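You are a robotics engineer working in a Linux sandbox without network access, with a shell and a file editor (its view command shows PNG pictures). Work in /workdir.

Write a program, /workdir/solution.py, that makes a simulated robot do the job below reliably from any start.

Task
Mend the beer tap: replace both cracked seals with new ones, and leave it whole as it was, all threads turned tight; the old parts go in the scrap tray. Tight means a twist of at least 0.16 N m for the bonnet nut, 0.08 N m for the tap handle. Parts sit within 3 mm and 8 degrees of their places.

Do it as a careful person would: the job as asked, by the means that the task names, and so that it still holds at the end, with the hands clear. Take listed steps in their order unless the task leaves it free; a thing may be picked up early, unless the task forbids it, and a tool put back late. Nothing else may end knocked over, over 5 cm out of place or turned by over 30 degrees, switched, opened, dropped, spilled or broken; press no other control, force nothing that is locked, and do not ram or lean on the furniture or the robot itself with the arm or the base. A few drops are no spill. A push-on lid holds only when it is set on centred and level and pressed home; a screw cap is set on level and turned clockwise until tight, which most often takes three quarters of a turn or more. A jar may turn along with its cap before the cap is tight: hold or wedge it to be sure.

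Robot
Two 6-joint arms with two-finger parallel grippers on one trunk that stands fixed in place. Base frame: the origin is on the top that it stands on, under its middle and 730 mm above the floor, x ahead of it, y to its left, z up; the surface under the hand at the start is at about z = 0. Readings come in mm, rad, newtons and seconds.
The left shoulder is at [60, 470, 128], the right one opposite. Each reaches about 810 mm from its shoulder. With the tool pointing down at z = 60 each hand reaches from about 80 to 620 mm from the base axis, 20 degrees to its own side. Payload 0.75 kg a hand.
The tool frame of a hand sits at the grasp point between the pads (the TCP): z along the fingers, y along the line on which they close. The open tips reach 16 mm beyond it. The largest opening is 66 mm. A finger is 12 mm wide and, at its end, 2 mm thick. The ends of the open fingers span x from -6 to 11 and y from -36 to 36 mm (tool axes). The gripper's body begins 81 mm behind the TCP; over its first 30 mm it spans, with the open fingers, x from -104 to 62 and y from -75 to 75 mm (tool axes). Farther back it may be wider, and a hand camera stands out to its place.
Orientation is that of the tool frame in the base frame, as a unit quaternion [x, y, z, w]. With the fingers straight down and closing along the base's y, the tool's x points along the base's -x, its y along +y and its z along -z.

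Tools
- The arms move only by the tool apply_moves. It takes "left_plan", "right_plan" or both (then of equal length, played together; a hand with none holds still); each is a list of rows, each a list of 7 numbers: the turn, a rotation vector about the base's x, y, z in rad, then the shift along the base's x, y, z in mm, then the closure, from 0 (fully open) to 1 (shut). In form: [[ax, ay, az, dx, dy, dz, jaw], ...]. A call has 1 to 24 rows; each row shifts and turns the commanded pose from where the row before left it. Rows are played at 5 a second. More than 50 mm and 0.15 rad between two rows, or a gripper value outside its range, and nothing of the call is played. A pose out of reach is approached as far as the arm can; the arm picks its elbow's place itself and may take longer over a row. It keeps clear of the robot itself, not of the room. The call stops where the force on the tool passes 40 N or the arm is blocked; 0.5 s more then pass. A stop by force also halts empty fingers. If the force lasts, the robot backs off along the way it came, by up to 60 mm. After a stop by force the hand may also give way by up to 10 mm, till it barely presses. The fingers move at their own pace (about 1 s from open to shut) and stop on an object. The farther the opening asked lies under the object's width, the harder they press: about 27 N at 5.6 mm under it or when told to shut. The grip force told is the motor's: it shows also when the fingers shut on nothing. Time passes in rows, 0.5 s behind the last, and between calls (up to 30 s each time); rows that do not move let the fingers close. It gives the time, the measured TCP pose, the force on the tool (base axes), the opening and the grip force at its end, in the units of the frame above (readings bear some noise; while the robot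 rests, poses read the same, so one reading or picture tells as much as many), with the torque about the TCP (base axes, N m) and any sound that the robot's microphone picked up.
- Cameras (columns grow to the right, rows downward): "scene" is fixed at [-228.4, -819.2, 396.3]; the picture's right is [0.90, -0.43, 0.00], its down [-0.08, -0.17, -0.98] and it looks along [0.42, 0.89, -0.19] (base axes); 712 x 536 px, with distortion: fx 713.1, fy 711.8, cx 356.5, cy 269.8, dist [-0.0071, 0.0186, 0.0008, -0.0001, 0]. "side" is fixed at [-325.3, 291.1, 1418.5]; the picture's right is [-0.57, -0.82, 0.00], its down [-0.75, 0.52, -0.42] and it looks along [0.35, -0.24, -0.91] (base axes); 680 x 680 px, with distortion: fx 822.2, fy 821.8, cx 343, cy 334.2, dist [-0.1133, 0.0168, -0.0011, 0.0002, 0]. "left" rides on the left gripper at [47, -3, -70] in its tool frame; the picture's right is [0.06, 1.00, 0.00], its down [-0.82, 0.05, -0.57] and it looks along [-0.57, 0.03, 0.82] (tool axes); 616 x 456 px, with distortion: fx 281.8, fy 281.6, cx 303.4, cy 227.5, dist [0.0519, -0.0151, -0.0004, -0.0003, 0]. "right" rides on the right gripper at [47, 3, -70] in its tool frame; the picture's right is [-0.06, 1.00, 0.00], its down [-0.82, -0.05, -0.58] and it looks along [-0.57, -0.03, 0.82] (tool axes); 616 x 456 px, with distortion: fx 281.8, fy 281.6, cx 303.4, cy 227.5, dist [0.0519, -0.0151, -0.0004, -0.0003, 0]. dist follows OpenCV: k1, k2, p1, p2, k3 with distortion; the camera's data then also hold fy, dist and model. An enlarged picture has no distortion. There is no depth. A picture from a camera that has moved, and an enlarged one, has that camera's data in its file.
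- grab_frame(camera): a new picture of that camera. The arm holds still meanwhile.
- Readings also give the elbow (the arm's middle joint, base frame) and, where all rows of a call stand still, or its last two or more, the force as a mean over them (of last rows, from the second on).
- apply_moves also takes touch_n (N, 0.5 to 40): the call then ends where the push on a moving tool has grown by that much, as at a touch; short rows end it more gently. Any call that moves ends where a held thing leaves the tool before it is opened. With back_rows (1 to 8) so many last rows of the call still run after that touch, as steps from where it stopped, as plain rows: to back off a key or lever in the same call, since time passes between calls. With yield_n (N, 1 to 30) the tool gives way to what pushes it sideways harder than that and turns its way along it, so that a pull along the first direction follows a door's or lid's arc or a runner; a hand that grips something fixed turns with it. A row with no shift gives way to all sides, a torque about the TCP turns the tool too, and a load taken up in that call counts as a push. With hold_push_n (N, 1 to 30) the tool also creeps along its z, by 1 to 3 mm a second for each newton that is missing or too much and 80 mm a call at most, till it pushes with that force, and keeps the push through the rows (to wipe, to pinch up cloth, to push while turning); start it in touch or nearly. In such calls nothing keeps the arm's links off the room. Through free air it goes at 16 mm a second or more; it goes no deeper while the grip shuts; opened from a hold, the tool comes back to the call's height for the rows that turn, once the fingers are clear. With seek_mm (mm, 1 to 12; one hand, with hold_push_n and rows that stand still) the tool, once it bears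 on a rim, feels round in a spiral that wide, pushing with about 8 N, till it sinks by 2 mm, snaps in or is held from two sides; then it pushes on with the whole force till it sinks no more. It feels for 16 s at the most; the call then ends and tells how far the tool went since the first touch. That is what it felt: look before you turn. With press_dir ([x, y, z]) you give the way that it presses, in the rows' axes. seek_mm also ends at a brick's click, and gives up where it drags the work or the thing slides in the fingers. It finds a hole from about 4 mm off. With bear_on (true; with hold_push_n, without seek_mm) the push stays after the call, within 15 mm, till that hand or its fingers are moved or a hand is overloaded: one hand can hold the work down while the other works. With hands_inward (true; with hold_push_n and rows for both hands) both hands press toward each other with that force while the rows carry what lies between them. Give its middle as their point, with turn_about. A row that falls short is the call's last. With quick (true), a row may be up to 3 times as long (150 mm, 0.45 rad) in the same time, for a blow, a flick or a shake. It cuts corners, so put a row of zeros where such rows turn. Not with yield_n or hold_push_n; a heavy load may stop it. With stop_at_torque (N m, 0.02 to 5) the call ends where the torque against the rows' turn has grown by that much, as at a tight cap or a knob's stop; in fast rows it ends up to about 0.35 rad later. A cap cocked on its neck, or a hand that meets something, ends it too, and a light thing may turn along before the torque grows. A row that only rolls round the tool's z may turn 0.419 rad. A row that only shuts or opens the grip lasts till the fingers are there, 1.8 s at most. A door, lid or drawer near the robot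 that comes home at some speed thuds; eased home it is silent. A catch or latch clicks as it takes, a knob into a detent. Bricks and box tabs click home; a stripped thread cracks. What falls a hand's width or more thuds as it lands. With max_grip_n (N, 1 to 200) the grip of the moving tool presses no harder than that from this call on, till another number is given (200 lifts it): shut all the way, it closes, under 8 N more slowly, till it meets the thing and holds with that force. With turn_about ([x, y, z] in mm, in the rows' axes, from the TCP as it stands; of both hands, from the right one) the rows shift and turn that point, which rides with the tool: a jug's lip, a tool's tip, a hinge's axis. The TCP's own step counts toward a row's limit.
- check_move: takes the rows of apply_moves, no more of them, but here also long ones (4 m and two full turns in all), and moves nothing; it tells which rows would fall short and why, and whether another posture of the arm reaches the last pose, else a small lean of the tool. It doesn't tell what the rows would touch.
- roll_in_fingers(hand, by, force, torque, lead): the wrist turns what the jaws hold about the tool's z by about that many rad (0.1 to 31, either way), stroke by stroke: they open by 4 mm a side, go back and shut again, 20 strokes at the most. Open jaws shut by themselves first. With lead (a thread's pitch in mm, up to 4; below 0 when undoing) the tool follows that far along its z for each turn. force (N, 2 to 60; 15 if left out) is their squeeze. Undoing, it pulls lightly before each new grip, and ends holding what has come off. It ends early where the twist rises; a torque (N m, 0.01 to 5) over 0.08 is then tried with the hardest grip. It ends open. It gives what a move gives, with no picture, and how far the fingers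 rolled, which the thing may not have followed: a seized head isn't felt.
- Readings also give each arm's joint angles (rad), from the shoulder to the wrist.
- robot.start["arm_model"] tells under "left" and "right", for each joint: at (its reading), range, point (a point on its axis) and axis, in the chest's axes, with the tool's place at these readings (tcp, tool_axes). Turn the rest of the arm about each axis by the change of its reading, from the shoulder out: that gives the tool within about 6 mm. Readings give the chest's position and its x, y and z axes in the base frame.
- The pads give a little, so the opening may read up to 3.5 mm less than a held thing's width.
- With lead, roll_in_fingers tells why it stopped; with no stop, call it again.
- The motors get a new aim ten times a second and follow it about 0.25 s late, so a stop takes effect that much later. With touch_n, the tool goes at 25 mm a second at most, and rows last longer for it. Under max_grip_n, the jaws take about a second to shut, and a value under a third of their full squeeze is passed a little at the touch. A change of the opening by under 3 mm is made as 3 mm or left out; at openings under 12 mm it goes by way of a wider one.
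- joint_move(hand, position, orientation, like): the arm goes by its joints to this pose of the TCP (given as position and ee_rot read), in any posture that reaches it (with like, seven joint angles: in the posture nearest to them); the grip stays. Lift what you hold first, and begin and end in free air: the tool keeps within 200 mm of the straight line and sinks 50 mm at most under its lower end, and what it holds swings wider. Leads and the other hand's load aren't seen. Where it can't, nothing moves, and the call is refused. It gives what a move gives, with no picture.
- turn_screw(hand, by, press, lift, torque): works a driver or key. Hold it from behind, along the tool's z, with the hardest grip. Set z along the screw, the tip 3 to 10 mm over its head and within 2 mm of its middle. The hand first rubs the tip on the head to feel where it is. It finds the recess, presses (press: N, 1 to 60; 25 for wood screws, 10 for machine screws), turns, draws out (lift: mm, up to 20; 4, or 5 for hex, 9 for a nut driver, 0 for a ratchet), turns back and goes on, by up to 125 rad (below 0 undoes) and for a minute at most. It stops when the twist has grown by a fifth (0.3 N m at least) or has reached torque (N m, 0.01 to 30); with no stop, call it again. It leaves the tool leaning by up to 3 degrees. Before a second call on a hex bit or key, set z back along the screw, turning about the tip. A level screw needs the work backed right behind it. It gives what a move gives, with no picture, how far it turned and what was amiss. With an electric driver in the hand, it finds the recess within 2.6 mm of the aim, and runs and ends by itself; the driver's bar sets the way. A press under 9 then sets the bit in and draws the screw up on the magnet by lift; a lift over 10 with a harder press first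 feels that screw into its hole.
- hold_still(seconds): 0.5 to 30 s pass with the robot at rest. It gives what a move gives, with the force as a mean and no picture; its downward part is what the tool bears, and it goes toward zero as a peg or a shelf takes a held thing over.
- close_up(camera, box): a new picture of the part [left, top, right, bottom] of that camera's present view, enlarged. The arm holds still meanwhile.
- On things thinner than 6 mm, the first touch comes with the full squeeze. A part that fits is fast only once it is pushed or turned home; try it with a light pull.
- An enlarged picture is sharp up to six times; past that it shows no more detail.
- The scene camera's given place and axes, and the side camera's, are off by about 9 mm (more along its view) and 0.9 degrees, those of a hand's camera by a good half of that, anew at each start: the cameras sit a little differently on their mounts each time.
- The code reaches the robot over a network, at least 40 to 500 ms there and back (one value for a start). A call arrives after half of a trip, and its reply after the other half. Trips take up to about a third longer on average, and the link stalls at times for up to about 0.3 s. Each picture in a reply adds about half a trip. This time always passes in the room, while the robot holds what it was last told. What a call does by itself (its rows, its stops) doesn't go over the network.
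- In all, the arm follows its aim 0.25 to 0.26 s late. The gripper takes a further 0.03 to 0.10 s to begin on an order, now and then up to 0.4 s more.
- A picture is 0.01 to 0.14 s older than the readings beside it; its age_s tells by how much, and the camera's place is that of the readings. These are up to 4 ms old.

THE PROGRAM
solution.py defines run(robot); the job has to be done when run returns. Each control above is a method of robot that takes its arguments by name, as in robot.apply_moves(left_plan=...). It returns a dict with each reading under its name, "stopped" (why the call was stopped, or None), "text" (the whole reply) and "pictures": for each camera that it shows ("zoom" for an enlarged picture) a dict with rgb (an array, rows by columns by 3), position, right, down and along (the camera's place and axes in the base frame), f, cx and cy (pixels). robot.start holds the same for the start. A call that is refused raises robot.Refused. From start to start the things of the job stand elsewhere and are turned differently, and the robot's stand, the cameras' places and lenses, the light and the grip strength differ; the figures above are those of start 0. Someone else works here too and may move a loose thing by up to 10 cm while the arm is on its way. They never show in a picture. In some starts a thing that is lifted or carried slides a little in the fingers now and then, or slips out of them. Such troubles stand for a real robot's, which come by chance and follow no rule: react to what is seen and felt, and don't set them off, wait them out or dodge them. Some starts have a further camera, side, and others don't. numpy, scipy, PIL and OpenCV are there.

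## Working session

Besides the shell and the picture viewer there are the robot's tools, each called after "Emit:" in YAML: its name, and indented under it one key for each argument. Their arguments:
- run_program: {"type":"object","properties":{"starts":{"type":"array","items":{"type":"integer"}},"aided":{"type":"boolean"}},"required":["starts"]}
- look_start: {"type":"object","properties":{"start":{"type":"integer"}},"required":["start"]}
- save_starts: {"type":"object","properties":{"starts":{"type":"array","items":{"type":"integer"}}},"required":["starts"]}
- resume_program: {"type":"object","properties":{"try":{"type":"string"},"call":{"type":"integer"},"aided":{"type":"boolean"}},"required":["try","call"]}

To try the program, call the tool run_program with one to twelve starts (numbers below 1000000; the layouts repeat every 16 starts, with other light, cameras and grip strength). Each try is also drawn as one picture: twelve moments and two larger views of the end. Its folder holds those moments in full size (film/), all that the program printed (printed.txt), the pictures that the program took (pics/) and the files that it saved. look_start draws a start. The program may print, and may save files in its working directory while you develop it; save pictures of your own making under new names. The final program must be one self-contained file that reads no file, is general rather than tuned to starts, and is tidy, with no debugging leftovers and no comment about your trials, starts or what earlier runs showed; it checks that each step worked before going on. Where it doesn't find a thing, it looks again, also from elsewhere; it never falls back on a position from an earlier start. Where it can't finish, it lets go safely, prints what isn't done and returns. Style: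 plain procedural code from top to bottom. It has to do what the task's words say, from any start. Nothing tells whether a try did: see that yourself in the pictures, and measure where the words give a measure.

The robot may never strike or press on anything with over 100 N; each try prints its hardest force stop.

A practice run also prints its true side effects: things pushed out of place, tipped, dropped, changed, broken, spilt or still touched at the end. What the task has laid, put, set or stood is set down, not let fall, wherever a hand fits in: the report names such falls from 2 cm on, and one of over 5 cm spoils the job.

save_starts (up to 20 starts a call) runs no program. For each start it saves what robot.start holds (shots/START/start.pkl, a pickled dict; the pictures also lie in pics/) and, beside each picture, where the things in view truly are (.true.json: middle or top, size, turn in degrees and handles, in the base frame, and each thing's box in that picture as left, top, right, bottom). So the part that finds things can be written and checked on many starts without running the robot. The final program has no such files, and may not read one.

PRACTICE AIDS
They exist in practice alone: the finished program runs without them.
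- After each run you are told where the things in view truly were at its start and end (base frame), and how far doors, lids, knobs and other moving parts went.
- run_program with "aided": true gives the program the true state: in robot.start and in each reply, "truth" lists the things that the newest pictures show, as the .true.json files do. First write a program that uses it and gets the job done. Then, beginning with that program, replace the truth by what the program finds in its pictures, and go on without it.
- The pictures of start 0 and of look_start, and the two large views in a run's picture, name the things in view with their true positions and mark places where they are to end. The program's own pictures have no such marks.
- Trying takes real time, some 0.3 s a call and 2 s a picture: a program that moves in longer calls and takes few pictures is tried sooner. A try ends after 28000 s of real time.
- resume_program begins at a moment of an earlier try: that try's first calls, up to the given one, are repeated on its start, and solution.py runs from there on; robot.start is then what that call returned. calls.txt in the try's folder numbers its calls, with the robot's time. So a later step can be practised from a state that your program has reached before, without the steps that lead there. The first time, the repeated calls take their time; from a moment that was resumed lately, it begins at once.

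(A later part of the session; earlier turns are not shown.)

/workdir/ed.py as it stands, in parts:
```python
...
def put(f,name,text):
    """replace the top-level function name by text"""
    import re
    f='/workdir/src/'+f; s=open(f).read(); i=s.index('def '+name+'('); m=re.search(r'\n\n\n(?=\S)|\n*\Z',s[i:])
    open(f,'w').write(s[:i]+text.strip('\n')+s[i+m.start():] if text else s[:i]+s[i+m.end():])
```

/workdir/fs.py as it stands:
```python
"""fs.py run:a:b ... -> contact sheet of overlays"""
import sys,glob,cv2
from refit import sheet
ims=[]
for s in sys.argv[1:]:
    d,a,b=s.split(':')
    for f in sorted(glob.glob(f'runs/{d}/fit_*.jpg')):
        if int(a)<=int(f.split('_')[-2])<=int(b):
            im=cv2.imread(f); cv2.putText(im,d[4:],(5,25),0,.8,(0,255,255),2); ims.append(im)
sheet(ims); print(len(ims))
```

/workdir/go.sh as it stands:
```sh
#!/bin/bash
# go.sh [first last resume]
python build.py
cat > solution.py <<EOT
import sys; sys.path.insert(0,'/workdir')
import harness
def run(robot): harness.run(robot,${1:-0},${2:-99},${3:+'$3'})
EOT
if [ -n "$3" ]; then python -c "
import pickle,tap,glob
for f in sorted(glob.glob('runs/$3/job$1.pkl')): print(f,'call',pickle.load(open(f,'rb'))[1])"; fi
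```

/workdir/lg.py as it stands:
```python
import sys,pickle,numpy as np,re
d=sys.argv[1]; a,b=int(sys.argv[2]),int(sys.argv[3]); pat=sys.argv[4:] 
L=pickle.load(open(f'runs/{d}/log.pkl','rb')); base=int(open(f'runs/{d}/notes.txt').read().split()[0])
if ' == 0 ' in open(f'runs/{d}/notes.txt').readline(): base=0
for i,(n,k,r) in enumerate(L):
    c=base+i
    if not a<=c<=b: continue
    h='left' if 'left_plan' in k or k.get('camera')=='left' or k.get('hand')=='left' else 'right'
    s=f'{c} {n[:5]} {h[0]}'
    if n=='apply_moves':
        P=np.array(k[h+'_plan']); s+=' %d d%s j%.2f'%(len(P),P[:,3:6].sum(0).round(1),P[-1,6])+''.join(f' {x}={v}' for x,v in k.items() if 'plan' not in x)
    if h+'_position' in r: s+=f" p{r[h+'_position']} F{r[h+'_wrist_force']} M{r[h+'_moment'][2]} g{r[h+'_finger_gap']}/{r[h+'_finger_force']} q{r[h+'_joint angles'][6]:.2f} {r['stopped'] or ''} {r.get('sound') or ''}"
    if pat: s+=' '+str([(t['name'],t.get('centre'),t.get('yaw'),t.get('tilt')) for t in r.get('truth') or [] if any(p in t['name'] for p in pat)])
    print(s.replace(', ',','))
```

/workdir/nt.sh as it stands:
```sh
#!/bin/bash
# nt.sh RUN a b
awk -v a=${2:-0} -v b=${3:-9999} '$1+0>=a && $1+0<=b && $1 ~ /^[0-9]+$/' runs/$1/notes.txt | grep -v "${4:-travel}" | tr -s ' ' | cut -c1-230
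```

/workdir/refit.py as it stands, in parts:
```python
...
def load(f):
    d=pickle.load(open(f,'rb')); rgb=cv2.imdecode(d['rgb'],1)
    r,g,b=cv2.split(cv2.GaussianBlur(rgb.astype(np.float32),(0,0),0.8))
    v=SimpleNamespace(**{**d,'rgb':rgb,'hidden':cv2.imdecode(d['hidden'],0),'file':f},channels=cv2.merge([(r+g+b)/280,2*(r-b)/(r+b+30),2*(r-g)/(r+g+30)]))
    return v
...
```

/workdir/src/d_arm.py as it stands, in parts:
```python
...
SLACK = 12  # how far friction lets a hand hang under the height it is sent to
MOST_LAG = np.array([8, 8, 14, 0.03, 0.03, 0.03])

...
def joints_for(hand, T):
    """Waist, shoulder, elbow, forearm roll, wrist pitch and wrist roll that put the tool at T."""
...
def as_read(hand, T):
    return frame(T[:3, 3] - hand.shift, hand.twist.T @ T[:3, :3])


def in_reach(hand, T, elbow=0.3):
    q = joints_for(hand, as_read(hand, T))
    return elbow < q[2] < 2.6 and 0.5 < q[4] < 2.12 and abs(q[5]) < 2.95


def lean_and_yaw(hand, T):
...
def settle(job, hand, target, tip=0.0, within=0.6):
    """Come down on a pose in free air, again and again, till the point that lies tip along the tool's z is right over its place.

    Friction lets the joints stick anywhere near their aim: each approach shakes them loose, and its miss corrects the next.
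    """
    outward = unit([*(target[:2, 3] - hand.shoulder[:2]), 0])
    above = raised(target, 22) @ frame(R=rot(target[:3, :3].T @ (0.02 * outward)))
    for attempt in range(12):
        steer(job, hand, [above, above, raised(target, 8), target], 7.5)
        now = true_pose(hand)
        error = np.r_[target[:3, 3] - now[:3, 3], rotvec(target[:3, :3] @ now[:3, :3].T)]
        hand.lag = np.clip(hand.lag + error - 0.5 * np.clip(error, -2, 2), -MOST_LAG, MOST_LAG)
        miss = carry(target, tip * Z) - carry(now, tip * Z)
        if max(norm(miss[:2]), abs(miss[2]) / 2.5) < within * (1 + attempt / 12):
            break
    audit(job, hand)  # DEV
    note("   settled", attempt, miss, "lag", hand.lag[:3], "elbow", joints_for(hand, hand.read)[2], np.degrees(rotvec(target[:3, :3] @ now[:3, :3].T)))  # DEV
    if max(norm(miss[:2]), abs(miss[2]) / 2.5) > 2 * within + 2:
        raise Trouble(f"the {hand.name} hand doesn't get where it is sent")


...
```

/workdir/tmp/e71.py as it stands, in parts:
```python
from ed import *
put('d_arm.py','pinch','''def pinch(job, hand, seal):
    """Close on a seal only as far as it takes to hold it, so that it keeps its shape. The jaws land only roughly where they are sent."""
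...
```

```bash
cd /workdir && ./nt.sh 060_start7 384 420 xxx | cut -c1-200 | head -40; python - <<'EOF'
import pickle
L=pickle.load(open('runs/060_start7/log.pkl','rb'))
for i in (393,396,397,398,399,401,402,403):
    n,k,r=L[i-260]; print(i,n,[ (kk,len(v)) for kk,v in k.items() if 'plan' in kk],r.get('right_position'),r.get('right_joint angles'),r.get('text','')[:330].replace('\n',' ') if 'reach' in r.get('text','') else '')
EOF
```

```text
384 travel right [50.0 -170.0 335.0] via [194.1 306.8 335.0] merit -3.70
387 travel right [140.0 -170.0 335.0] via [333.8 335.0] merit 0.00
390 travel right [230.0 -170.0 335.0] via [332.6 335.0] merit 0.00
393 travel right [320.0 -170.0 335.0] via [335.0 335.0] merit 0.00
396 tap left 0.00 0 [-0.0 0.0 0.0] [0.0 0.0 0.0]
396 tap left 0.00 0 [-0.0 0.0 0.0] [0.0 0.0 0.0]
396 tap left 0.00 0 [0.0 0.0 0.0] [0.0 0.0 0.0]
396 tap left 0.00 0 [0.0 0.0 0.0] [0.0 0.0 0.0]
396 tap left 0.00 0 [0.0 0.0 0.0] [0.0 0.0 0.0]
396 tap left 0.00 0 [0.0 0.0 0.0] [0.0 0.0 0.0]
396 tap left 0.00 0 [0.0 0.0 0.0] [0.0 0.0 0.0]
396 tap left 0.00 0 [0.0 0.0 0.0] [0.0 0.0 0.0]
396 tap right 0.00 0 [-0.0 0.0 0.0] [0.0 0.0 0.0]
396 tap right 0.00 0 [-0.0 0.0 0.0] [0.0 0.0 0.0]
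396 tap right 0.00 0 [0.0 0.0 0.0] [0.0 0.0 0.0]
396 tap right 0.00 0 [0.0 0.0 0.0] [0.0 0.0 0.0]
396 tap right 0.00 0 [0.0 0.0 0.0] [0.0 0.0 0.0]
396 tap right 0.00 0 [0.0 0.0 0.0] [0.0 0.0 0.0]
396 tap right 0.00 0 [0.0 0.0 0.0] [0.0 0.0 0.0]
396 tap right 0.00 0 [0.0 0.0 0.0] [0.0 0.0 0.0]
396 spot [37.8 283.1 8.0]
397 travel right [-0.2 227.0 37.6] via [334.9 212.8 52.6] merit 0.00
399 STOP right ["right hand out of reach, approached as far as the arm canrow 24 (row 24: the arm would meet the robot's body; short by 7.0 mm and 0.105 rad)"]
399 TROUBLE the right arm was stopped on its way: out of reach
401 FIND lower cracked seal
402 travel right [-0.2 227.0 37.6] via [96.9 52.6] merit 0.00
403 STOP right ["right hand out of reach, approached as far as the arm canrow 3 (row 3: the arm would meet the robot's body; short by 15.0 mm and 0.07 rad)"]
403 TROUBLE the right arm was stopped on its way: out of reach
405 FIND lower cracked seal
406 travel right [-0.2 227.0 37.6] via [156.0 52.6] merit 0.00
407 STOP right ["right hand out of reach, approached as far as the arm canrow 4 (row 4: the arm would meet the robot's body; short by 26.0 mm and 0.035 rad)"]
407 TROUBLE the right arm was stopped on its way: out of reach
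409 FIND lower cracked seal
410 travel right [-0.2 227.0 37.6] via [176.8 152.0 52.6] merit -4.17
411 STOP right ["right hand out of reach, approached as far as the arm canrow 11 (row 11: the arm would meet the robot's body; short by 22.0 mm and 0.0 rad)"]
411 TROUBLE the right arm was stopped on its way: out of reach
413 FIND lower cracked seal
414 travel right [-0.2 227.0 37.6] via [138.3 52.6] merit 0.00
415 STOP right ["right hand out of reach, approached as far as the arm canrow 4 (row 4: the arm would meet the robot's body; short by 31.0 mm and 0.017 rad)"]
415 TROUBLE the right arm was stopped on its way: out of reach
393 close_up [] None None 
396 close_up [] None None 
397 apply_moves [('right_plan', 2)] [323.1, -178.9, 339.9] [0.827, 0.255, 0.0, 0.845, 0.021, 2.082, 2.19] 
398 apply_moves [('right_plan', 24)] [146.3, 79.3, 159.4] [1.389, 0.553, 0.0, 1.012, 0.073, 1.337, 0.806] 
399 apply_moves [('right_plan', 24)] [21.7, 204.4, 61.7] [1.639, 0.841, 0.0, 0.935, -0.061, 0.73, -1.691] t: 657.2 left_position: [226.6, 373.3, 200.4] left_ee_rot: [-0.002, 1.0, 0.004, -0.016] left_wrist_force: [1.2, -1.6, 0.2] left_moment: [0.0, 0.02, 0.03] left_finger_gap: 7.0 left_finger_force: 30.6 left_joint angles: [0.517, -0.531, 0.0, 2.157, 0.009, 1.548, 0.518] left_elbow: [-27.1, 520.0, 417.1] right_position: [21.7, 204.4,
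401 apply_moves [('right_plan', 5)] [11.8, 207.0, 101.4] [1.655, 0.841, 0.0, 0.798, -0.056, 0.883, -1.714] 
402 apply_moves [('right_plan', 2)] [11.5, 207.2, 101.9] [1.655, 0.84, 0.0, 0.796, -0.056, 0.883, -1.714] 
403 apply_moves [('right_plan', 7)] [7.3, 213.5, 106.4] [1.66, 0.853, 0.0, 0.768, -0.056, 0.871, -1.761] t: 662.0 left_position: [226.8, 373.3, 200.6] left_ee_rot: [-0.002, 1.0, 0.004, -0.016] left_wrist_force: [1.7, -1.3, -0.8] left_moment: [-0.02, 0.02, 0.05] left_finger_gap: 7.0 left_finger_force: 31.0 left_joint angles: [0.517, -0.531, 0.0, 2.157, 0.009, 1.546, 0.518] left_elbow: [-27.1, 520.0, 417.1] right_position: [7.3, 213.
```

Emit:
resume_program:
  try: "057_start3"
  call: 489
  aided: true

```text
start 3: the program ran to its end; ended at 1023 s after 83 calls; force stops 0; side effects: none; picture: runs/061_start3/film.png
truly, at the start (base frame, mm): new seal middle [317.0, 185.0, 5.0], turned 43.0 degrees; tap lever middle [175.0, 0.0, 109.0], turned -90.0 degrees; new seal middle [81.0, 6.0, 5.0], turned -64.0 degrees; bonnet nut middle [175.0, 0.0, 103.0], turned -90.0 degrees; tap handle middle [175.0, 0.0, 175.0], turned -90.0 degrees; tap scrap top [175.0, -274.0, 4.0], turned -107.0 degrees; leaflet middle [469.0, 99.0, 133.0], turned -90.0 degrees; spares block middle [215.0, 199.0, 8.0], turned -106.0 degrees; scrap tray middle [175.0, -274.0, 13.0], turned -107.0 degrees
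truly, at the end (base frame, mm): new seal middle [175.0, 0.0, 93.0], turned 129.0 degrees; tap lever middle [175.0, 0.0, 109.0], turned -91.0 degrees; new seal middle [175.0, 1.0, 113.0], turned -33.0 degrees; bonnet nut middle [264.0, -118.0, 20.0], turned -122.0 degrees; tap handle middle [176.0, -118.0, 35.0], turned -176.0 degrees; cracked seal middle [169.0, -302.0, 9.0], turned -88.0 degrees; cracked seal middle [186.0, -259.0, 9.0], turned -69.0 degrees; tap scrap top [175.0, -274.0, 4.0], turned -107.0 degrees; scrap tray middle [175.0, -274.0, 13.0], turned -107.0 degrees; spares block middle [215.0, 199.0, 8.0], turned -106.0 degrees; leaflet middle [469.0, 99.0, 133.0], turned -90.0 degrees
resumed 057_start3 9 0.4
done 572
```

```bash
cd /workdir && cat > tmp/e73.py <<'EOF'
from ed import *
put('d_arm.py','in_reach','''def in_reach(hand, T, elbow=0.3):
    q = joints_for(hand, as_read(hand, T))
    past_mast = hand.side * q[0] > -np.pi / 2 or hand.side * T[1, 3] > 100
    return past_mast and elbow < q[2] < 2.6 and 0.5 < q[4] < 2.12 and abs(q[5]) < 2.95
''')
EOF
PYTHONPATH=. python tmp/e73.py && ./go.sh && ./nt.sh 061_start3 489 572 | grep "HOOK\|loose\|ready\|TAKE"; ./nt.sh 057_start13 560 600 | grep -v "tap \(left\|right\)" | cut -c1-150
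```

```text
489 ready? left inf
489 HOOK left
495 loose upper new seal 0.89 [83.3 18.4 0.4] 2 8
517 loose upper new seal 0.93 [83.6 45.2 1.8] 3 9
517 ready? left 13.73
517 TAKE left upper new seal
521 loose upper new seal 0.88 [82.1 44.5 -2.4] 1 8
560 ERR tap handle [0.3 -0.3 -0.3] tool [0.4 -0.3 0.2]
560 settled 1 [-0.8 0.1 2.1] lag [-2.1 4.0 -1.0] elbow 0.66 [-2.1 -1.3 -0.1]
562 in hand 0.77 7 [-0.2 0.6 57.3] [-0.5 0.3 0.0]
576 ERR tap handle [-0.9 -0.0 1.0] tool [-0.1 0.9 -1.0]
576 settled 11 [-0.1 -2.1 1.8] lag [-2.3 4.2 -3.0] elbow 0.81 [-1.9 -0.0 -0.0]
576 down 11 [0.1 2.1 9.2] 0.00
577 down 8 [-0.0 2.9 5.5] -1.30
578 down 5 [0.2 2.9 3.5] 0.30
579 down 3.50 [0.3 2.8 3.4] 0.50
580 down 2.00 [0.6 2.3 3.4] 2.20
581 down 0.50 [0.3 2.5 3.4] 1.90
582 down -1.00 [0.4 2.5 3.3] 4.60
583 down -2.50 [0.4 2.4 3.3] 5.20
585 pull 13 10.70 -6.70 26.20
585 TROUBLE the tap handle doesn't catch its thread
588 in hand 0.78 7 [-0.1 0.6 57.0] [-0.5 0.2 0.0]
588 SET DOWN left tap handle [260.0 170.0 0.0] 0
592 settled 1 [-1.0 -1.7 -1.5] lag [-1.1 1.2 -5.1] elbow 1.73 [0.9 0.9 -0.1]
594 in hand 0.85 1 [-0.2 0.6 57.1] [-0.6 0.1 0.0]
595 settled 0 [0.1 -0.8 -0.8] lag [-0.8 0.7 -5.5] elbow 1.78 [0.3 0.5 0.1]
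595 down 8 [-0.1 0.8 8.8] 0.00
596 down 5 [0.6 0.1 4.5] -0.80
597 down 3.50 [0.7 -0.1 3.8] -1.00
598 down 2.00 [1.0 -0.7 1.8] 0.60
599 down 0.50 [1.0 -0.7 1.4] 2.00
600 down -1.00 [1.4 -0.8 1.3] 6.40
```

```bash
cd /workdir && sed -i 's/MOST_LAG = np.array(\[8, 8, 14, 0.03, 0.03, 0.03\])/MOST_LAG = np.array([8, 8, 14, 0.06, 0.06, 0.03])/' src/d_arm.py && sed -i 's/"lag", hand.lag\[:3\], "elbow"/"lag", hand.lag[:3], np.degrees(hand.lag[3:]), "elbow"/' src/d_arm.py && ./go.sh 11 12 '057_start13*'; python lg.py 057_start13 560 576 | cut -c1-150
```

```text
runs/057_start13/job11.pkl call 540
560 apply l 10 d[-0.9  1.9  6.9] j1.00 p[276.8,50.8,240.3] F[11.8,-21.1,8.4] M0.03 g26.2/33.3 q2.80  
561 hold_ r p[231.3,-362.7,216.0] F[-0.6,-0.7,-0.1] M-0.01 g36.6/0.0 q0.44  
562 close l
563 hold_ r p[231.3,-362.7,216.0] F[0.7,-0.2,1.3] M0.01 g36.6/0.0 q0.44  
564 close l
565 apply l 7 d[  0.1   0.1 -25.6] j1.00 p[277.3,50.7,214.2] F[10.5,-19.4,6.1] M0.04 g26.2/32.7 q2.80  
566 apply l 10 d[-0.4  0.1  1.4] j1.00 p[276.9,51.3,217.5] F[9.3,-18.8,5.9] M0.04 g26.2/32.9 q2.80  
567 apply l 9 d[-0.2 -0.2 -0.4] j1.00 p[276.2,50.2,217.2] F[9.3,-19.1,6.7] M0.03 g26.2/33.0 q2.81  
568 apply l 10 d[ 0.1  0.4 -0.3] j1.00 p[276.6,51.2,216.6] F[10.0,-20.8,6.5] M0.03 g26.2/33.0 q2.81  
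569 apply l 10 d[-0.1 -0.1  0. ] j1.00 p[276.5,50.6,215.4] F[9.5,-20.4,6.1] M0.01 g26.2/32.9 q2.81  
570 apply l 10 d[-0.   0.2  0.6] j1.00 p[276.3,51.4,217.2] F[9.0,-19.8,6.6] M0.02 g26.2/33.5 q2.81  
571 apply l 10 d[ 0.1 -0.2 -0.3] j1.00 p[276.3,51.3,216.1] F[9.9,-18.0,5.2] M0.04 g26.2/32.8 q2.81  
572 apply l 10 d[ 0.1 -0.2  0.3] j1.00 p[276.3,50.6,219.5] F[7.5,-16.4,6.6] M0.0 g26.2/33.0 q2.81  
573 apply l 9 d[ 0.1  0.2 -1.9] j1.00 p[276.5,50.8,214.8] F[9.9,-18.7,6.0] M0.0 g26.2/33.3 q2.81  
574 apply l 10 d[-0.   0.1  0.9] j1.00 p[276.0,51.2,217.5] F[7.3,-18.0,5.3] M0.01 g26.2/32.6 q2.81  
575 apply l 9 d[ 0.2 -0.1 -0.4] j1.00 p[276.4,50.6,220.6] F[5.4,-14.0,5.7] M0.0 g26.2/33.2 q2.81  
576 apply l 9 d[ 0.   0.2 -3. ] j1.00 p[276.6,51.2,214.8] F[8.6,-16.7,6.2] M0.04 g26.2/32.9 q2.81  
```

Emit:
resume_program:
  try: "057_start13"
  call: 540
  aided: true

```text
start 13: the program ran to its end; ended at 1756 s after 524 calls; force stops 0; side effects: none; picture: runs/062_start13/film.png
truly, at the start (base frame, mm): new seal middle [186.0, 164.0, 5.0], turned -20.0 degrees; tap lever middle [275.0, 50.0, 109.0], turned -90.0 degrees; new seal middle [345.0, 120.0, 9.0], turned -162.0 degrees; bonnet nut middle [275.0, 50.0, 103.0], turned -90.0 degrees; tap handle middle [275.0, 50.0, 175.0], turned -90.0 degrees; tap scrap top [302.0, -168.0, 4.0], turned -119.0 degrees; spares block middle [333.0, 279.0, 8.0], turned -77.0 degrees; leaflet middle [543.0, 39.0, 133.0], turned -80.0 degrees; narrow segment middle [313.0, -743.0, 13.0], turned -98.0 degrees; narrow segment middle [208.0, -747.0, 13.0], turned -79.0 degrees; scrap tray middle [302.0, -168.0, 13.0], turned -119.0 degrees
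truly, at the end (base frame, mm): new seal middle [274.0, 50.0, 93.0], turned -22.0 degrees; tap lever middle [275.0, 49.0, 110.0], turned -96.0 degrees; new seal middle [275.0, 48.0, 113.0], turned 119.0 degrees; bonnet nut middle [275.0, 50.0, 103.0], turned 109.0 degrees; tap handle middle [274.0, 47.0, 175.0], turned 69.0 degrees; cracked seal middle [310.0, -147.0, 9.0], turned -58.0 degrees; cracked seal middle [289.0, -191.0, 9.0], turned 50.0 degrees; tap scrap top [302.0, -168.0, 4.0], turned -119.0 degrees; leaflet middle [543.0, 39.0, 133.0], turned -80.0 degrees; scrap tray middle [302.0, -168.0, 13.0], turned -119.0 degrees; spares block middle [333.0, 279.0, 8.0], turned -77.0 degrees; narrow segment middle [313.0, -743.0, 13.0], turned -98.0 degrees
resumed 057_start13 11 0.2
1064 ['540 == 11 screw the tap handle tight'] Trouble("the left hand can't get at the tap handle") 
615  tap handle isn't in its seat | 740  tap handle can't be found | 860  tap handle can't be found | 990  left hand can't get at the tap handle | 1054  tap handle isn't where it was | 1064  left hand can't get at the tap handle
```

```bash
cd /workdir && ./nt.sh $(ls runs | tail -1) 540 590 xxx | grep -v "tap \(left\|right\)" | cut -c1-150 | head -50; python - <<'EOF'
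import pickle
L=pickle.load(open('runs/057_start13/log.pkl','rb'))
for i in (559,560,565,570):
    n,k,r=L[i]; print(i,r.get('left_joint angles'))
print(L[0][2]['arm_model']['left'] if 'arm_model' in L[0][2] else '')
EOF
```

```text
540 == 11 screw the tap handle tight
540 ready? left 5.17
540 TAKE left tap handle
541 grip 4.87 [-0.0 -0.0 0.0 0.0]
541 travel left [271.6 169.3 99.3] via [189.3 189.3] merit 0.00
544 loose tap handle 0.73 [270.8 169.0 2.3] 1 77122111012112
548 settled 1 [-0.1 1.0 -1.6] lag [-0.5 2.3 -8.6] [-0.5 1.2 -1.1] elbow 1.73 [0.7 1.1 -0.8]
550 part tap handle 0.79 [-0.4 0.2 -0.0] [-0.3 -0.3 -0.0]
552 settled 1 [-0.2 0.6 -0.8] lag [-1.0 2.8 -9.1] [-0.2 1.6 -1.3] elbow 1.75 [0.1 0.1 0.0]
554 gap 26.20
557 in hand 0.85 1 [-0.2 0.5 56.8] [-0.4 -0.0 0.0]
557 travel left [273.8 48.3 238.0] via [206.3 238.0] merit -0.07
560 ERR tap handle [0.4 -1.0 -0.1] tool [1.1 -0.3 0.1]
560 settled 1 [-0.8 0.7 2.0] lag [-2.3 5.4 -2.1] [-3.0 -0.0 -1.2] elbow 0.66 [-1.9 -1.1 0.2]
562 in hand 0.78 7 [-0.2 0.5 56.9] [-0.5 0.3 0.0]
566 ERR tap handle [0.4 -0.6 1.5] tool [0.6 -0.3 -1.5]
566 settled 1 [-0.2 0.3 0.3] lag [-3.0 5.7 -0.4] [-3.4 -0.6 -1.4] elbow 0.83 [-0.4 -0.3 -0.1]
566 down 11 [0.2 -0.3 10.7] 0.00
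567 down 8 [-0.2 0.6 8.0] 0.30
568 down 5 [-0.1 1.4 5.0] -0.10
569 down 3.50 [0.8 1.3 4.2] -0.40
570 down 2.00 [1.1 1.1 3.1] 1.30
571 down 0.50 [0.9 1.4 3.1] -4.20
572 down -1.00 [1.1 1.1 3.0] 2.90
573 down -2.50 [1.1 0.9 3.0] 4.30
574 down -4.00 [0.4 1.1 0.7] 0.50
575 down -5.50 [0.4 1.1 0.2] 2.30
576 down -7.00 [0.3 0.9 0.2] 4.90
577 down -8.50 [0.1 0.8 0.2] 6.80
579 pull 13 0.30 -20.70 26.00
583 regrip -2.21 -2.81 [0.1 1.4]
589 regrip -2.11 -0.41 [-1.1 2.3]
559 [1.093, 0.515, 0.0, 0.806, 0.003, 1.897, 2.798]
560 [1.093, 0.475, 0.0, 0.852, 0.002, 1.861, 2.801]
565 [1.101, 0.442, 0.0, 0.993, -0.019, 1.742, 2.803]
570 [1.103, 0.433, 0.0, 0.998, -0.021, 1.738, 2.806]
{'at': [0.85643, -0.02566, 0.0, 1.3062, -0.00017, 1.87553, 0.85277], 'range': [[-3.05433, 3.05433], [-1.81514, 1.22173], [0.0, 0.0], [0.03491, 3.10669], [-3.05433, 3.05433], [-1.8326, 2.19911], [-3.05433, 3.05433]], 'point': [[60.0, 470.0, -48.0], [60.0, 470.0, 0.0], [60.0, 470.0, 0.0], [93.9, 430.9, 301.5], [219.5, 286.1, 358.7], [282.2, 213.7, 387.3], [281.3, 214.8, 282.6]], 'axis': [[0.0, 0.0, -1.0], [0.7556, 0.6551, 0.0], [0.0, 0.0, 0.0], [0.7556, 0.6551, 0.0], [-0.6277, 0.7239, -0.2863], [0.7555, 0.6551, 0.0002], [0.0093, -0.011, 0.9999]], 'slides': [False, False, False, False, False, False, False], 'tcp': [280.5, 215.9, 187.6], 'tool_axes': [[-1.0, 0.0029, 0.0086], [0.003, 0.9999, 0.011], [-0.0085, 0.011, -0.9999]]}
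```

```bash
cd /workdir && ./nt.sh 062_start13 577 630 xxx | cut -c1-150 | head -50; python lg.py 062_start13 577 616 handle lever | sed 's/tap //g' | cut -c1-200; python fs.py 062_start13:612:626
```

```text
577 down -8.50 [0.1 0.8 0.2] 6.80
579 pull 13 0.30 -20.70 26.00
583 regrip -2.21 -2.81 [0.1 1.4]
589 regrip -2.11 -0.41 [-1.1 2.3]
594 regrip -0.81 -0.81 [-2.1 3.0]
600 regrip -2.81 -4.51 [-1.2 1.2]
603 STOP left stopped in row 13 (left hand): the torque grew by the amount asked; the commanded pose is now the measured one
609 twists [19.0 17.0 15.0 29.0 38.0 41.0]
613 tap left 0.68 273 [0.1 0.2 1.1] [-0.6 -0.1 0.1]
615 part tap handle 0.83 [-1.0 0.2 2.7] [0.0 -1.6 0.0]
615 TROUBLE the tap handle isn't in its seat
617 FIND tap handle
618 travel left [273.8 48.5 257.7] via [301.6 257.7] merit 0.00
621 tap left 0.78 356 [0.1 -0.2 -0.7] [0.4 -0.3 -0.2]
623 part tap handle 0.44 [-1.3 -2.2 0.2] [-1.3 -1.0 0.0]
623 travel left [50.0 170.0 335.0] via [268.7 335.0] merit 0.00
626 travel left [140.0 170.0 335.0] via [343.5 335.0] merit 0.00
629 travel left [230.0 170.0 335.0] via [346.4 335.0] merit 0.00
577 apply l 2 d[ 0.   0.  -1.5] j1.00 p[276.3,52.4,205.6] F[7.6,-14.8,11.8] M0.04 g26.2/33.5 q2.80   [('lever',[276.0,51.0,109.0],-93.0,1),('handle',[276.0,52.0,180.0],74.0,1)]
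578 apply l 18 d[0. 0. 0.] j1.00 stop_at_torque=0.08 p[274.9,54.8,204.1] F[-6.9,14.6,-8.1] M0.03 g26.0/33.5 q-2.57   [('lever',[275.0,51.0,110.0],-96.0,2),('handle',[274.0,53.0,179.0],126.0,2)]
579 apply l 3 d[ 0.  0. 13.] j1.00 p[275.0,53.2,204.4] F[-7.7,13.5,-20.7] M0.05 g26.0/32.9 q-2.58   [('lever',[275.0,51.0,110.0],-95.0,2),('handle',[274.0,52.0,179.0],125.0,2)]
580 apply l 2 d[  0.   0. -13.] j1.00 p[276.3,52.8,203.8] F[7.7,-13.5,9.5] M-0.03 g26.0/32.7 q-2.58   [('lever',[275.0,51.0,109.0],-96.0,1),('handle',[275.0,52.0,179.0],125.0,1)]
581 apply l 2 d[0. 0. 0.] j0.43 max_grip_n=200 p[276.3,52.8,203.9] F[-1.1,0.7,-0.5] M-0.02 g37.1/0.1 q-2.58   [('lever',[275.0,50.0,109.0],-95.0,0),('handle',[275.0,51.0,179.0],126.0,0)]
582 apply l 14 d[0. 0. 0.] j0.43 p[275.0,54.0,206.5] F[-6.5,13.2,-5.6] M0.01 g37.1/0.1 q2.82   [('lever',[275.0,50.0,109.0],-95.0,0),('handle',[275.0,51.0,179.0],126.0,0)]
583 apply l 3 d[ 0.   0.  -1.5] j0.43 p[276.3,52.7,207.1] F[2.5,-3.4,5.4] M-0.04 g37.1/0.0 q2.83   [('lever',[275.0,50.0,109.0],-95.0,0),('handle',[275.0,51.0,179.0],126.0,0)]
584 apply l 2 d[0. 0. 0.] j1.00 max_grip_n=30 p[276.4,52.0,206.5] F[2.1,-3.6,6.5] M-0.04 g26.5/32.6 q2.83   [('lever',[275.0,50.0,109.0],-95.0,0),('handle',[275.0,51.0,179.0],126.0,0)]
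585 apply l 2 d[0. 0. 0.] j1.00 max_grip_n=30 p[276.4,52.0,206.5] F[2.6,-3.5,5.7] M0.02 g26.5/33.4 q2.83   [('lever',[275.0,50.0,109.0],-95.0,0),('handle',[275.0,51.0,179.0],126.0,0)]
586 apply l 18 d[0. 0. 0.] j1.00 stop_at_torque=0.08 p[274.8,54.4,204.5] F[-3.2,5.5,1.1] M0.02 g26.4/32.7 q-2.57   [('lever',[275.0,51.0,110.0],-96.0,2),('handle',[274.0,53.0,178.0],177.0,2)]
587 apply l 2 d[0. 0. 0.] j0.43 max_grip_n=200 p[274.8,54.4,204.5] F[-1.0,1.5,-0.7] M0.0 g37.2/0.1 q-2.57   [('lever',[275.0,51.0,110.0],-96.0,1),('handle',[274.0,52.0,178.0],178.0,1)]
588 apply l 14 d[0. 0. 0.] j0.43 p[274.7,54.8,205.2] F[-7.3,12.7,-6.1] M-0.01 g37.2/0.0 q2.82   [('lever',[275.0,51.0,110.0],-96.0,1),('handle',[274.0,52.0,178.0],178.0,1)]
589 apply l 3 d[ 0.   0.  -1.5] j0.43 p[275.1,53.6,203.5] F[3.4,-5.6,4.4] M-0.05 g37.2/0.1 q2.83   [('lever',[275.0,51.0,110.0],-96.0,1),('handle',[274.0,52.0,178.0],178.0,1)]
590 apply l 2 d[0. 0. 0.] j1.00 max_grip_n=30 p[275.6,53.6,202.3] F[3.4,-6.8,5.9] M0.01 g26.0/32.5 q2.83   [('lever',[275.0,51.0,109.0],-96.0,1),('handle',[275.0,52.0,178.0],178.0,1)]
591 apply l 2 d[0. 0. 0.] j1.00 max_grip_n=30 p[275.6,53.6,202.3] F[3.0,-6.4,4.3] M-0.03 g26.0/33.0 q2.83   [('lever',[275.0,51.0,109.0],-96.0,1),('handle',[275.0,52.0,178.0],178.0,1)]
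592 apply l 18 d[0. 0. 0.] j1.00 stop_at_torque=0.08 p[274.0,54.8,201.0] F[-1.9,3.1,0.7] M0.0 g25.8/33.2 q-2.57   [('lever',[275.0,51.0,110.0],-96.0,2),('handle',[273.0,53.0,177.0],-131.0,2)]
593 apply l 2 d[0. 0. 0.] j0.43 max_grip_n=200 p[274.1,54.7,201.6] F[-5.9,11.8,-5.9] M0.04 g37.7/0.1 q-2.58   [('lever',[275.0,51.0,109.0],-96.0,1),('handle',[275.0,52.0,177.0],-130.0,1)]
594 apply l 14 d[0. 0. 0.] j0.43 p[274.1,54.3,202.7] F[-6.9,13.3,-5.2] M0.03 g37.7/0.0 q2.83   [('lever',[275.0,51.0,109.0],-96.0,1),('handle',[275.0,52.0,177.0],-130.0,1)]
595 apply l 2 d[0. 0. 0.] j1.00 max_grip_n=30 p[274.2,54.3,202.7] F[-3.2,7.3,-0.6] M-0.02 g26.2/33.4 q2.83   [('lever',[275.0,51.0,110.0],-96.0,1),('handle',[274.0,52.0,177.0],-130.0,1)]
596 apply l 2 d[0. 0. 0.] j1.00 max_grip_n=30 p[274.3,54.3,202.7] F[-3.7,6.2,0.2] M-0.05 g26.2/33.1 q2.83   [('lever',[275.0,51.0,110.0],-96.0,1),('handle',[274.0,52.0,177.0],-130.0,1)]
597 apply l 19 d[0. 0. 0.] j1.00 stop_at_torque=0.08 p[274.3,55.1,200.8] F[-8.4,15.7,-2.1] M0.05 g26.0/32.9 q-2.57   [('lever',[275.0,51.0,110.0],-97.0,2),('handle',[275.0,53.0,176.0],-78.0,2)]
598 apply l 2 d[0. 0. 0.] j0.43 max_grip_n=200 p[274.4,55.1,200.8] F[0.1,0.3,-0.6] M0.0 g37.1/0.1 q-2.57   [('lever',[276.0,51.0,109.0],-96.0,1),('handle',[275.0,52.0,176.0],-77.0,1)]
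599 apply l 14 d[0. 0. 0.] j0.43 p[274.7,53.7,203.5] F[-6.5,13.3,-6.3] M-0.02 g37.1/0.0 q2.83   [('lever',[276.0,51.0,109.0],-96.0,1),('handle',[275.0,52.0,176.0],-77.0,1)]
600 apply l 3 d[ 0.  0. -2.] j0.43 p[275.0,52.5,205.2] F[1.1,-1.5,5.4] M-0.03 g37.1/0.0 q2.83   [('lever',[276.0,51.0,109.0],-96.0,1),('handle',[275.0,52.0,176.0],-77.0,1)]
601 apply l 2 d[0. 0. 0.] j1.00 max_grip_n=30 p[275.2,52.5,204.2] F[0.6,-1.1,5.7] M-0.02 g26.5/33.0 q2.84   [('lever',[275.0,51.0,109.0],-96.0,1),('handle',[274.0,52.0,176.0],-77.0,1)]
602 apply l 2 d[0. 0. 0.] j1.00 max_grip_n=30 p[275.2,52.5,204.2] F[1.3,-0.7,5.0] M0.0 g26.5/33.1 q2.84   [('lever',[275.0,51.0,109.0],-96.0,1),('handle',[274.0,52.0,176.0],-77.0,1)]
603 apply l 18 d[0. 0. 0.] j1.00 stop_at_torque=0.08 p[272.1,51.9,203.0] F[4.5,-4.5,4.3] M-0.17 g26.5/32.9 q-0.82 stopped in row 13 (left hand): the torque grew by the amount asked; the commanded pose
604 apply l 1 d[0. 0. 0.] j1.00 p[272.0,51.9,203.0] F[-0.2,0.6,0.3] M0.19 g26.5/33.5 q-0.84   [('lever',[275.0,50.0,110.0],-97.0,3),('handle',[272.0,49.0,175.0],74.0,3)]
605 apply l 1 d[0. 0. 0.] j1.00 p[271.7,51.8,202.9] F[2.1,-4.9,3.7] M0.17 g26.5/33.1 q-0.90   [('lever',[275.0,50.0,110.0],-99.0,3),('handle',[272.0,49.0,175.0],71.0,3)]
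606 apply l 1 d[0. 0. 0.] j1.00 p[271.7,51.8,202.9] F[5.0,-8.7,5.9] M0.15 g26.5/33.0 q-0.95   [('lever',[275.0,50.0,110.0],-99.0,3),('handle',[271.0,49.0,175.0],68.0,3)]
607 apply l 1 d[0. 0. 0.] j1.00 p[272.0,52.0,202.8] F[0.1,-1.1,1.1] M0.29 g26.5/33.4 q-1.01   [('lever',[275.0,50.0,110.0],-101.0,3),('handle',[272.0,49.0,175.0],65.0,3)]
608 apply l 1 d[0. 0. 0.] j1.00 p[272.2,52.0,202.8] F[2.0,-2.4,2.2] M0.38 g26.5/33.1 q-1.06   [('lever',[275.0,50.0,110.0],-103.0,3),('handle',[272.0,49.0,175.0],62.0,3)]
609 apply l 1 d[0. 0. 0.] j1.00 p[272.8,52.3,202.9] F[-3.2,4.6,-1.3] M0.41 g26.5/32.5 q-1.12   [('lever',[275.0,50.0,110.0],-105.0,2),('handle',[272.0,50.0,175.0],60.0,2)]
610 apply l 2 d[0. 0. 0.] j0.40 max_grip_n=200 p[272.9,52.2,202.8] F[2.9,-5.0,3.3] M0.0 g39.4/0.1 q-1.17   [('lever',[275.0,50.0,110.0],-97.0,2),('handle',[273.0,49.0,175.0],68.0,2)]
611 apply l 5 d[-2.2  6.  59.1] j0.40 p[271.4,55.4,251.8] F[1.2,-3.1,-4.6] M0.05 g39.4/0.0 q-1.18   [('lever',[275.0,50.0,110.0],-97.0,2),('handle',[273.0,49.0,175.0],68.0,2)]
612 hold_ r p[231.3,-362.7,216.0] F[-0.2,-0.2,0.0] M-0.02 g36.6/0.1 q0.44   [('lever',[275.0,50.0,110.0],-97.0,2),('handle',[273.0,49.0,175.0],68.0,2)]
613 close l [('lever',[275.0,50.0,110.0],-97.0,2),('handle',[273.0,49.0,175.0],68.0,2)]
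614 hold_ r p[231.3,-362.7,216.0] F[0.8,-0.6,-0.1] M-0.05 g36.6/0.1 q0.44   [('lever',[275.0,50.0,110.0],-97.0,2),('handle',[273.0,49.0,175.0],68.0,2)]
615 close l [('lever',[275.0,50.0,110.0],-97.0,2),('handle',[273.0,49.0,175.0],68.0,2)]
616 apply l 2 d[0. 0. 0.] j0.40 max_grip_n=200 p[271.3,55.5,253.3] F[2.9,-4.6,-3.8] M0.07 g39.4/0.0 q-1.18   [('lever',[275.0,50.0,110.0],-97.0,2),('handle',[273.0,49.0,175.0],68.0,2)]
4
```

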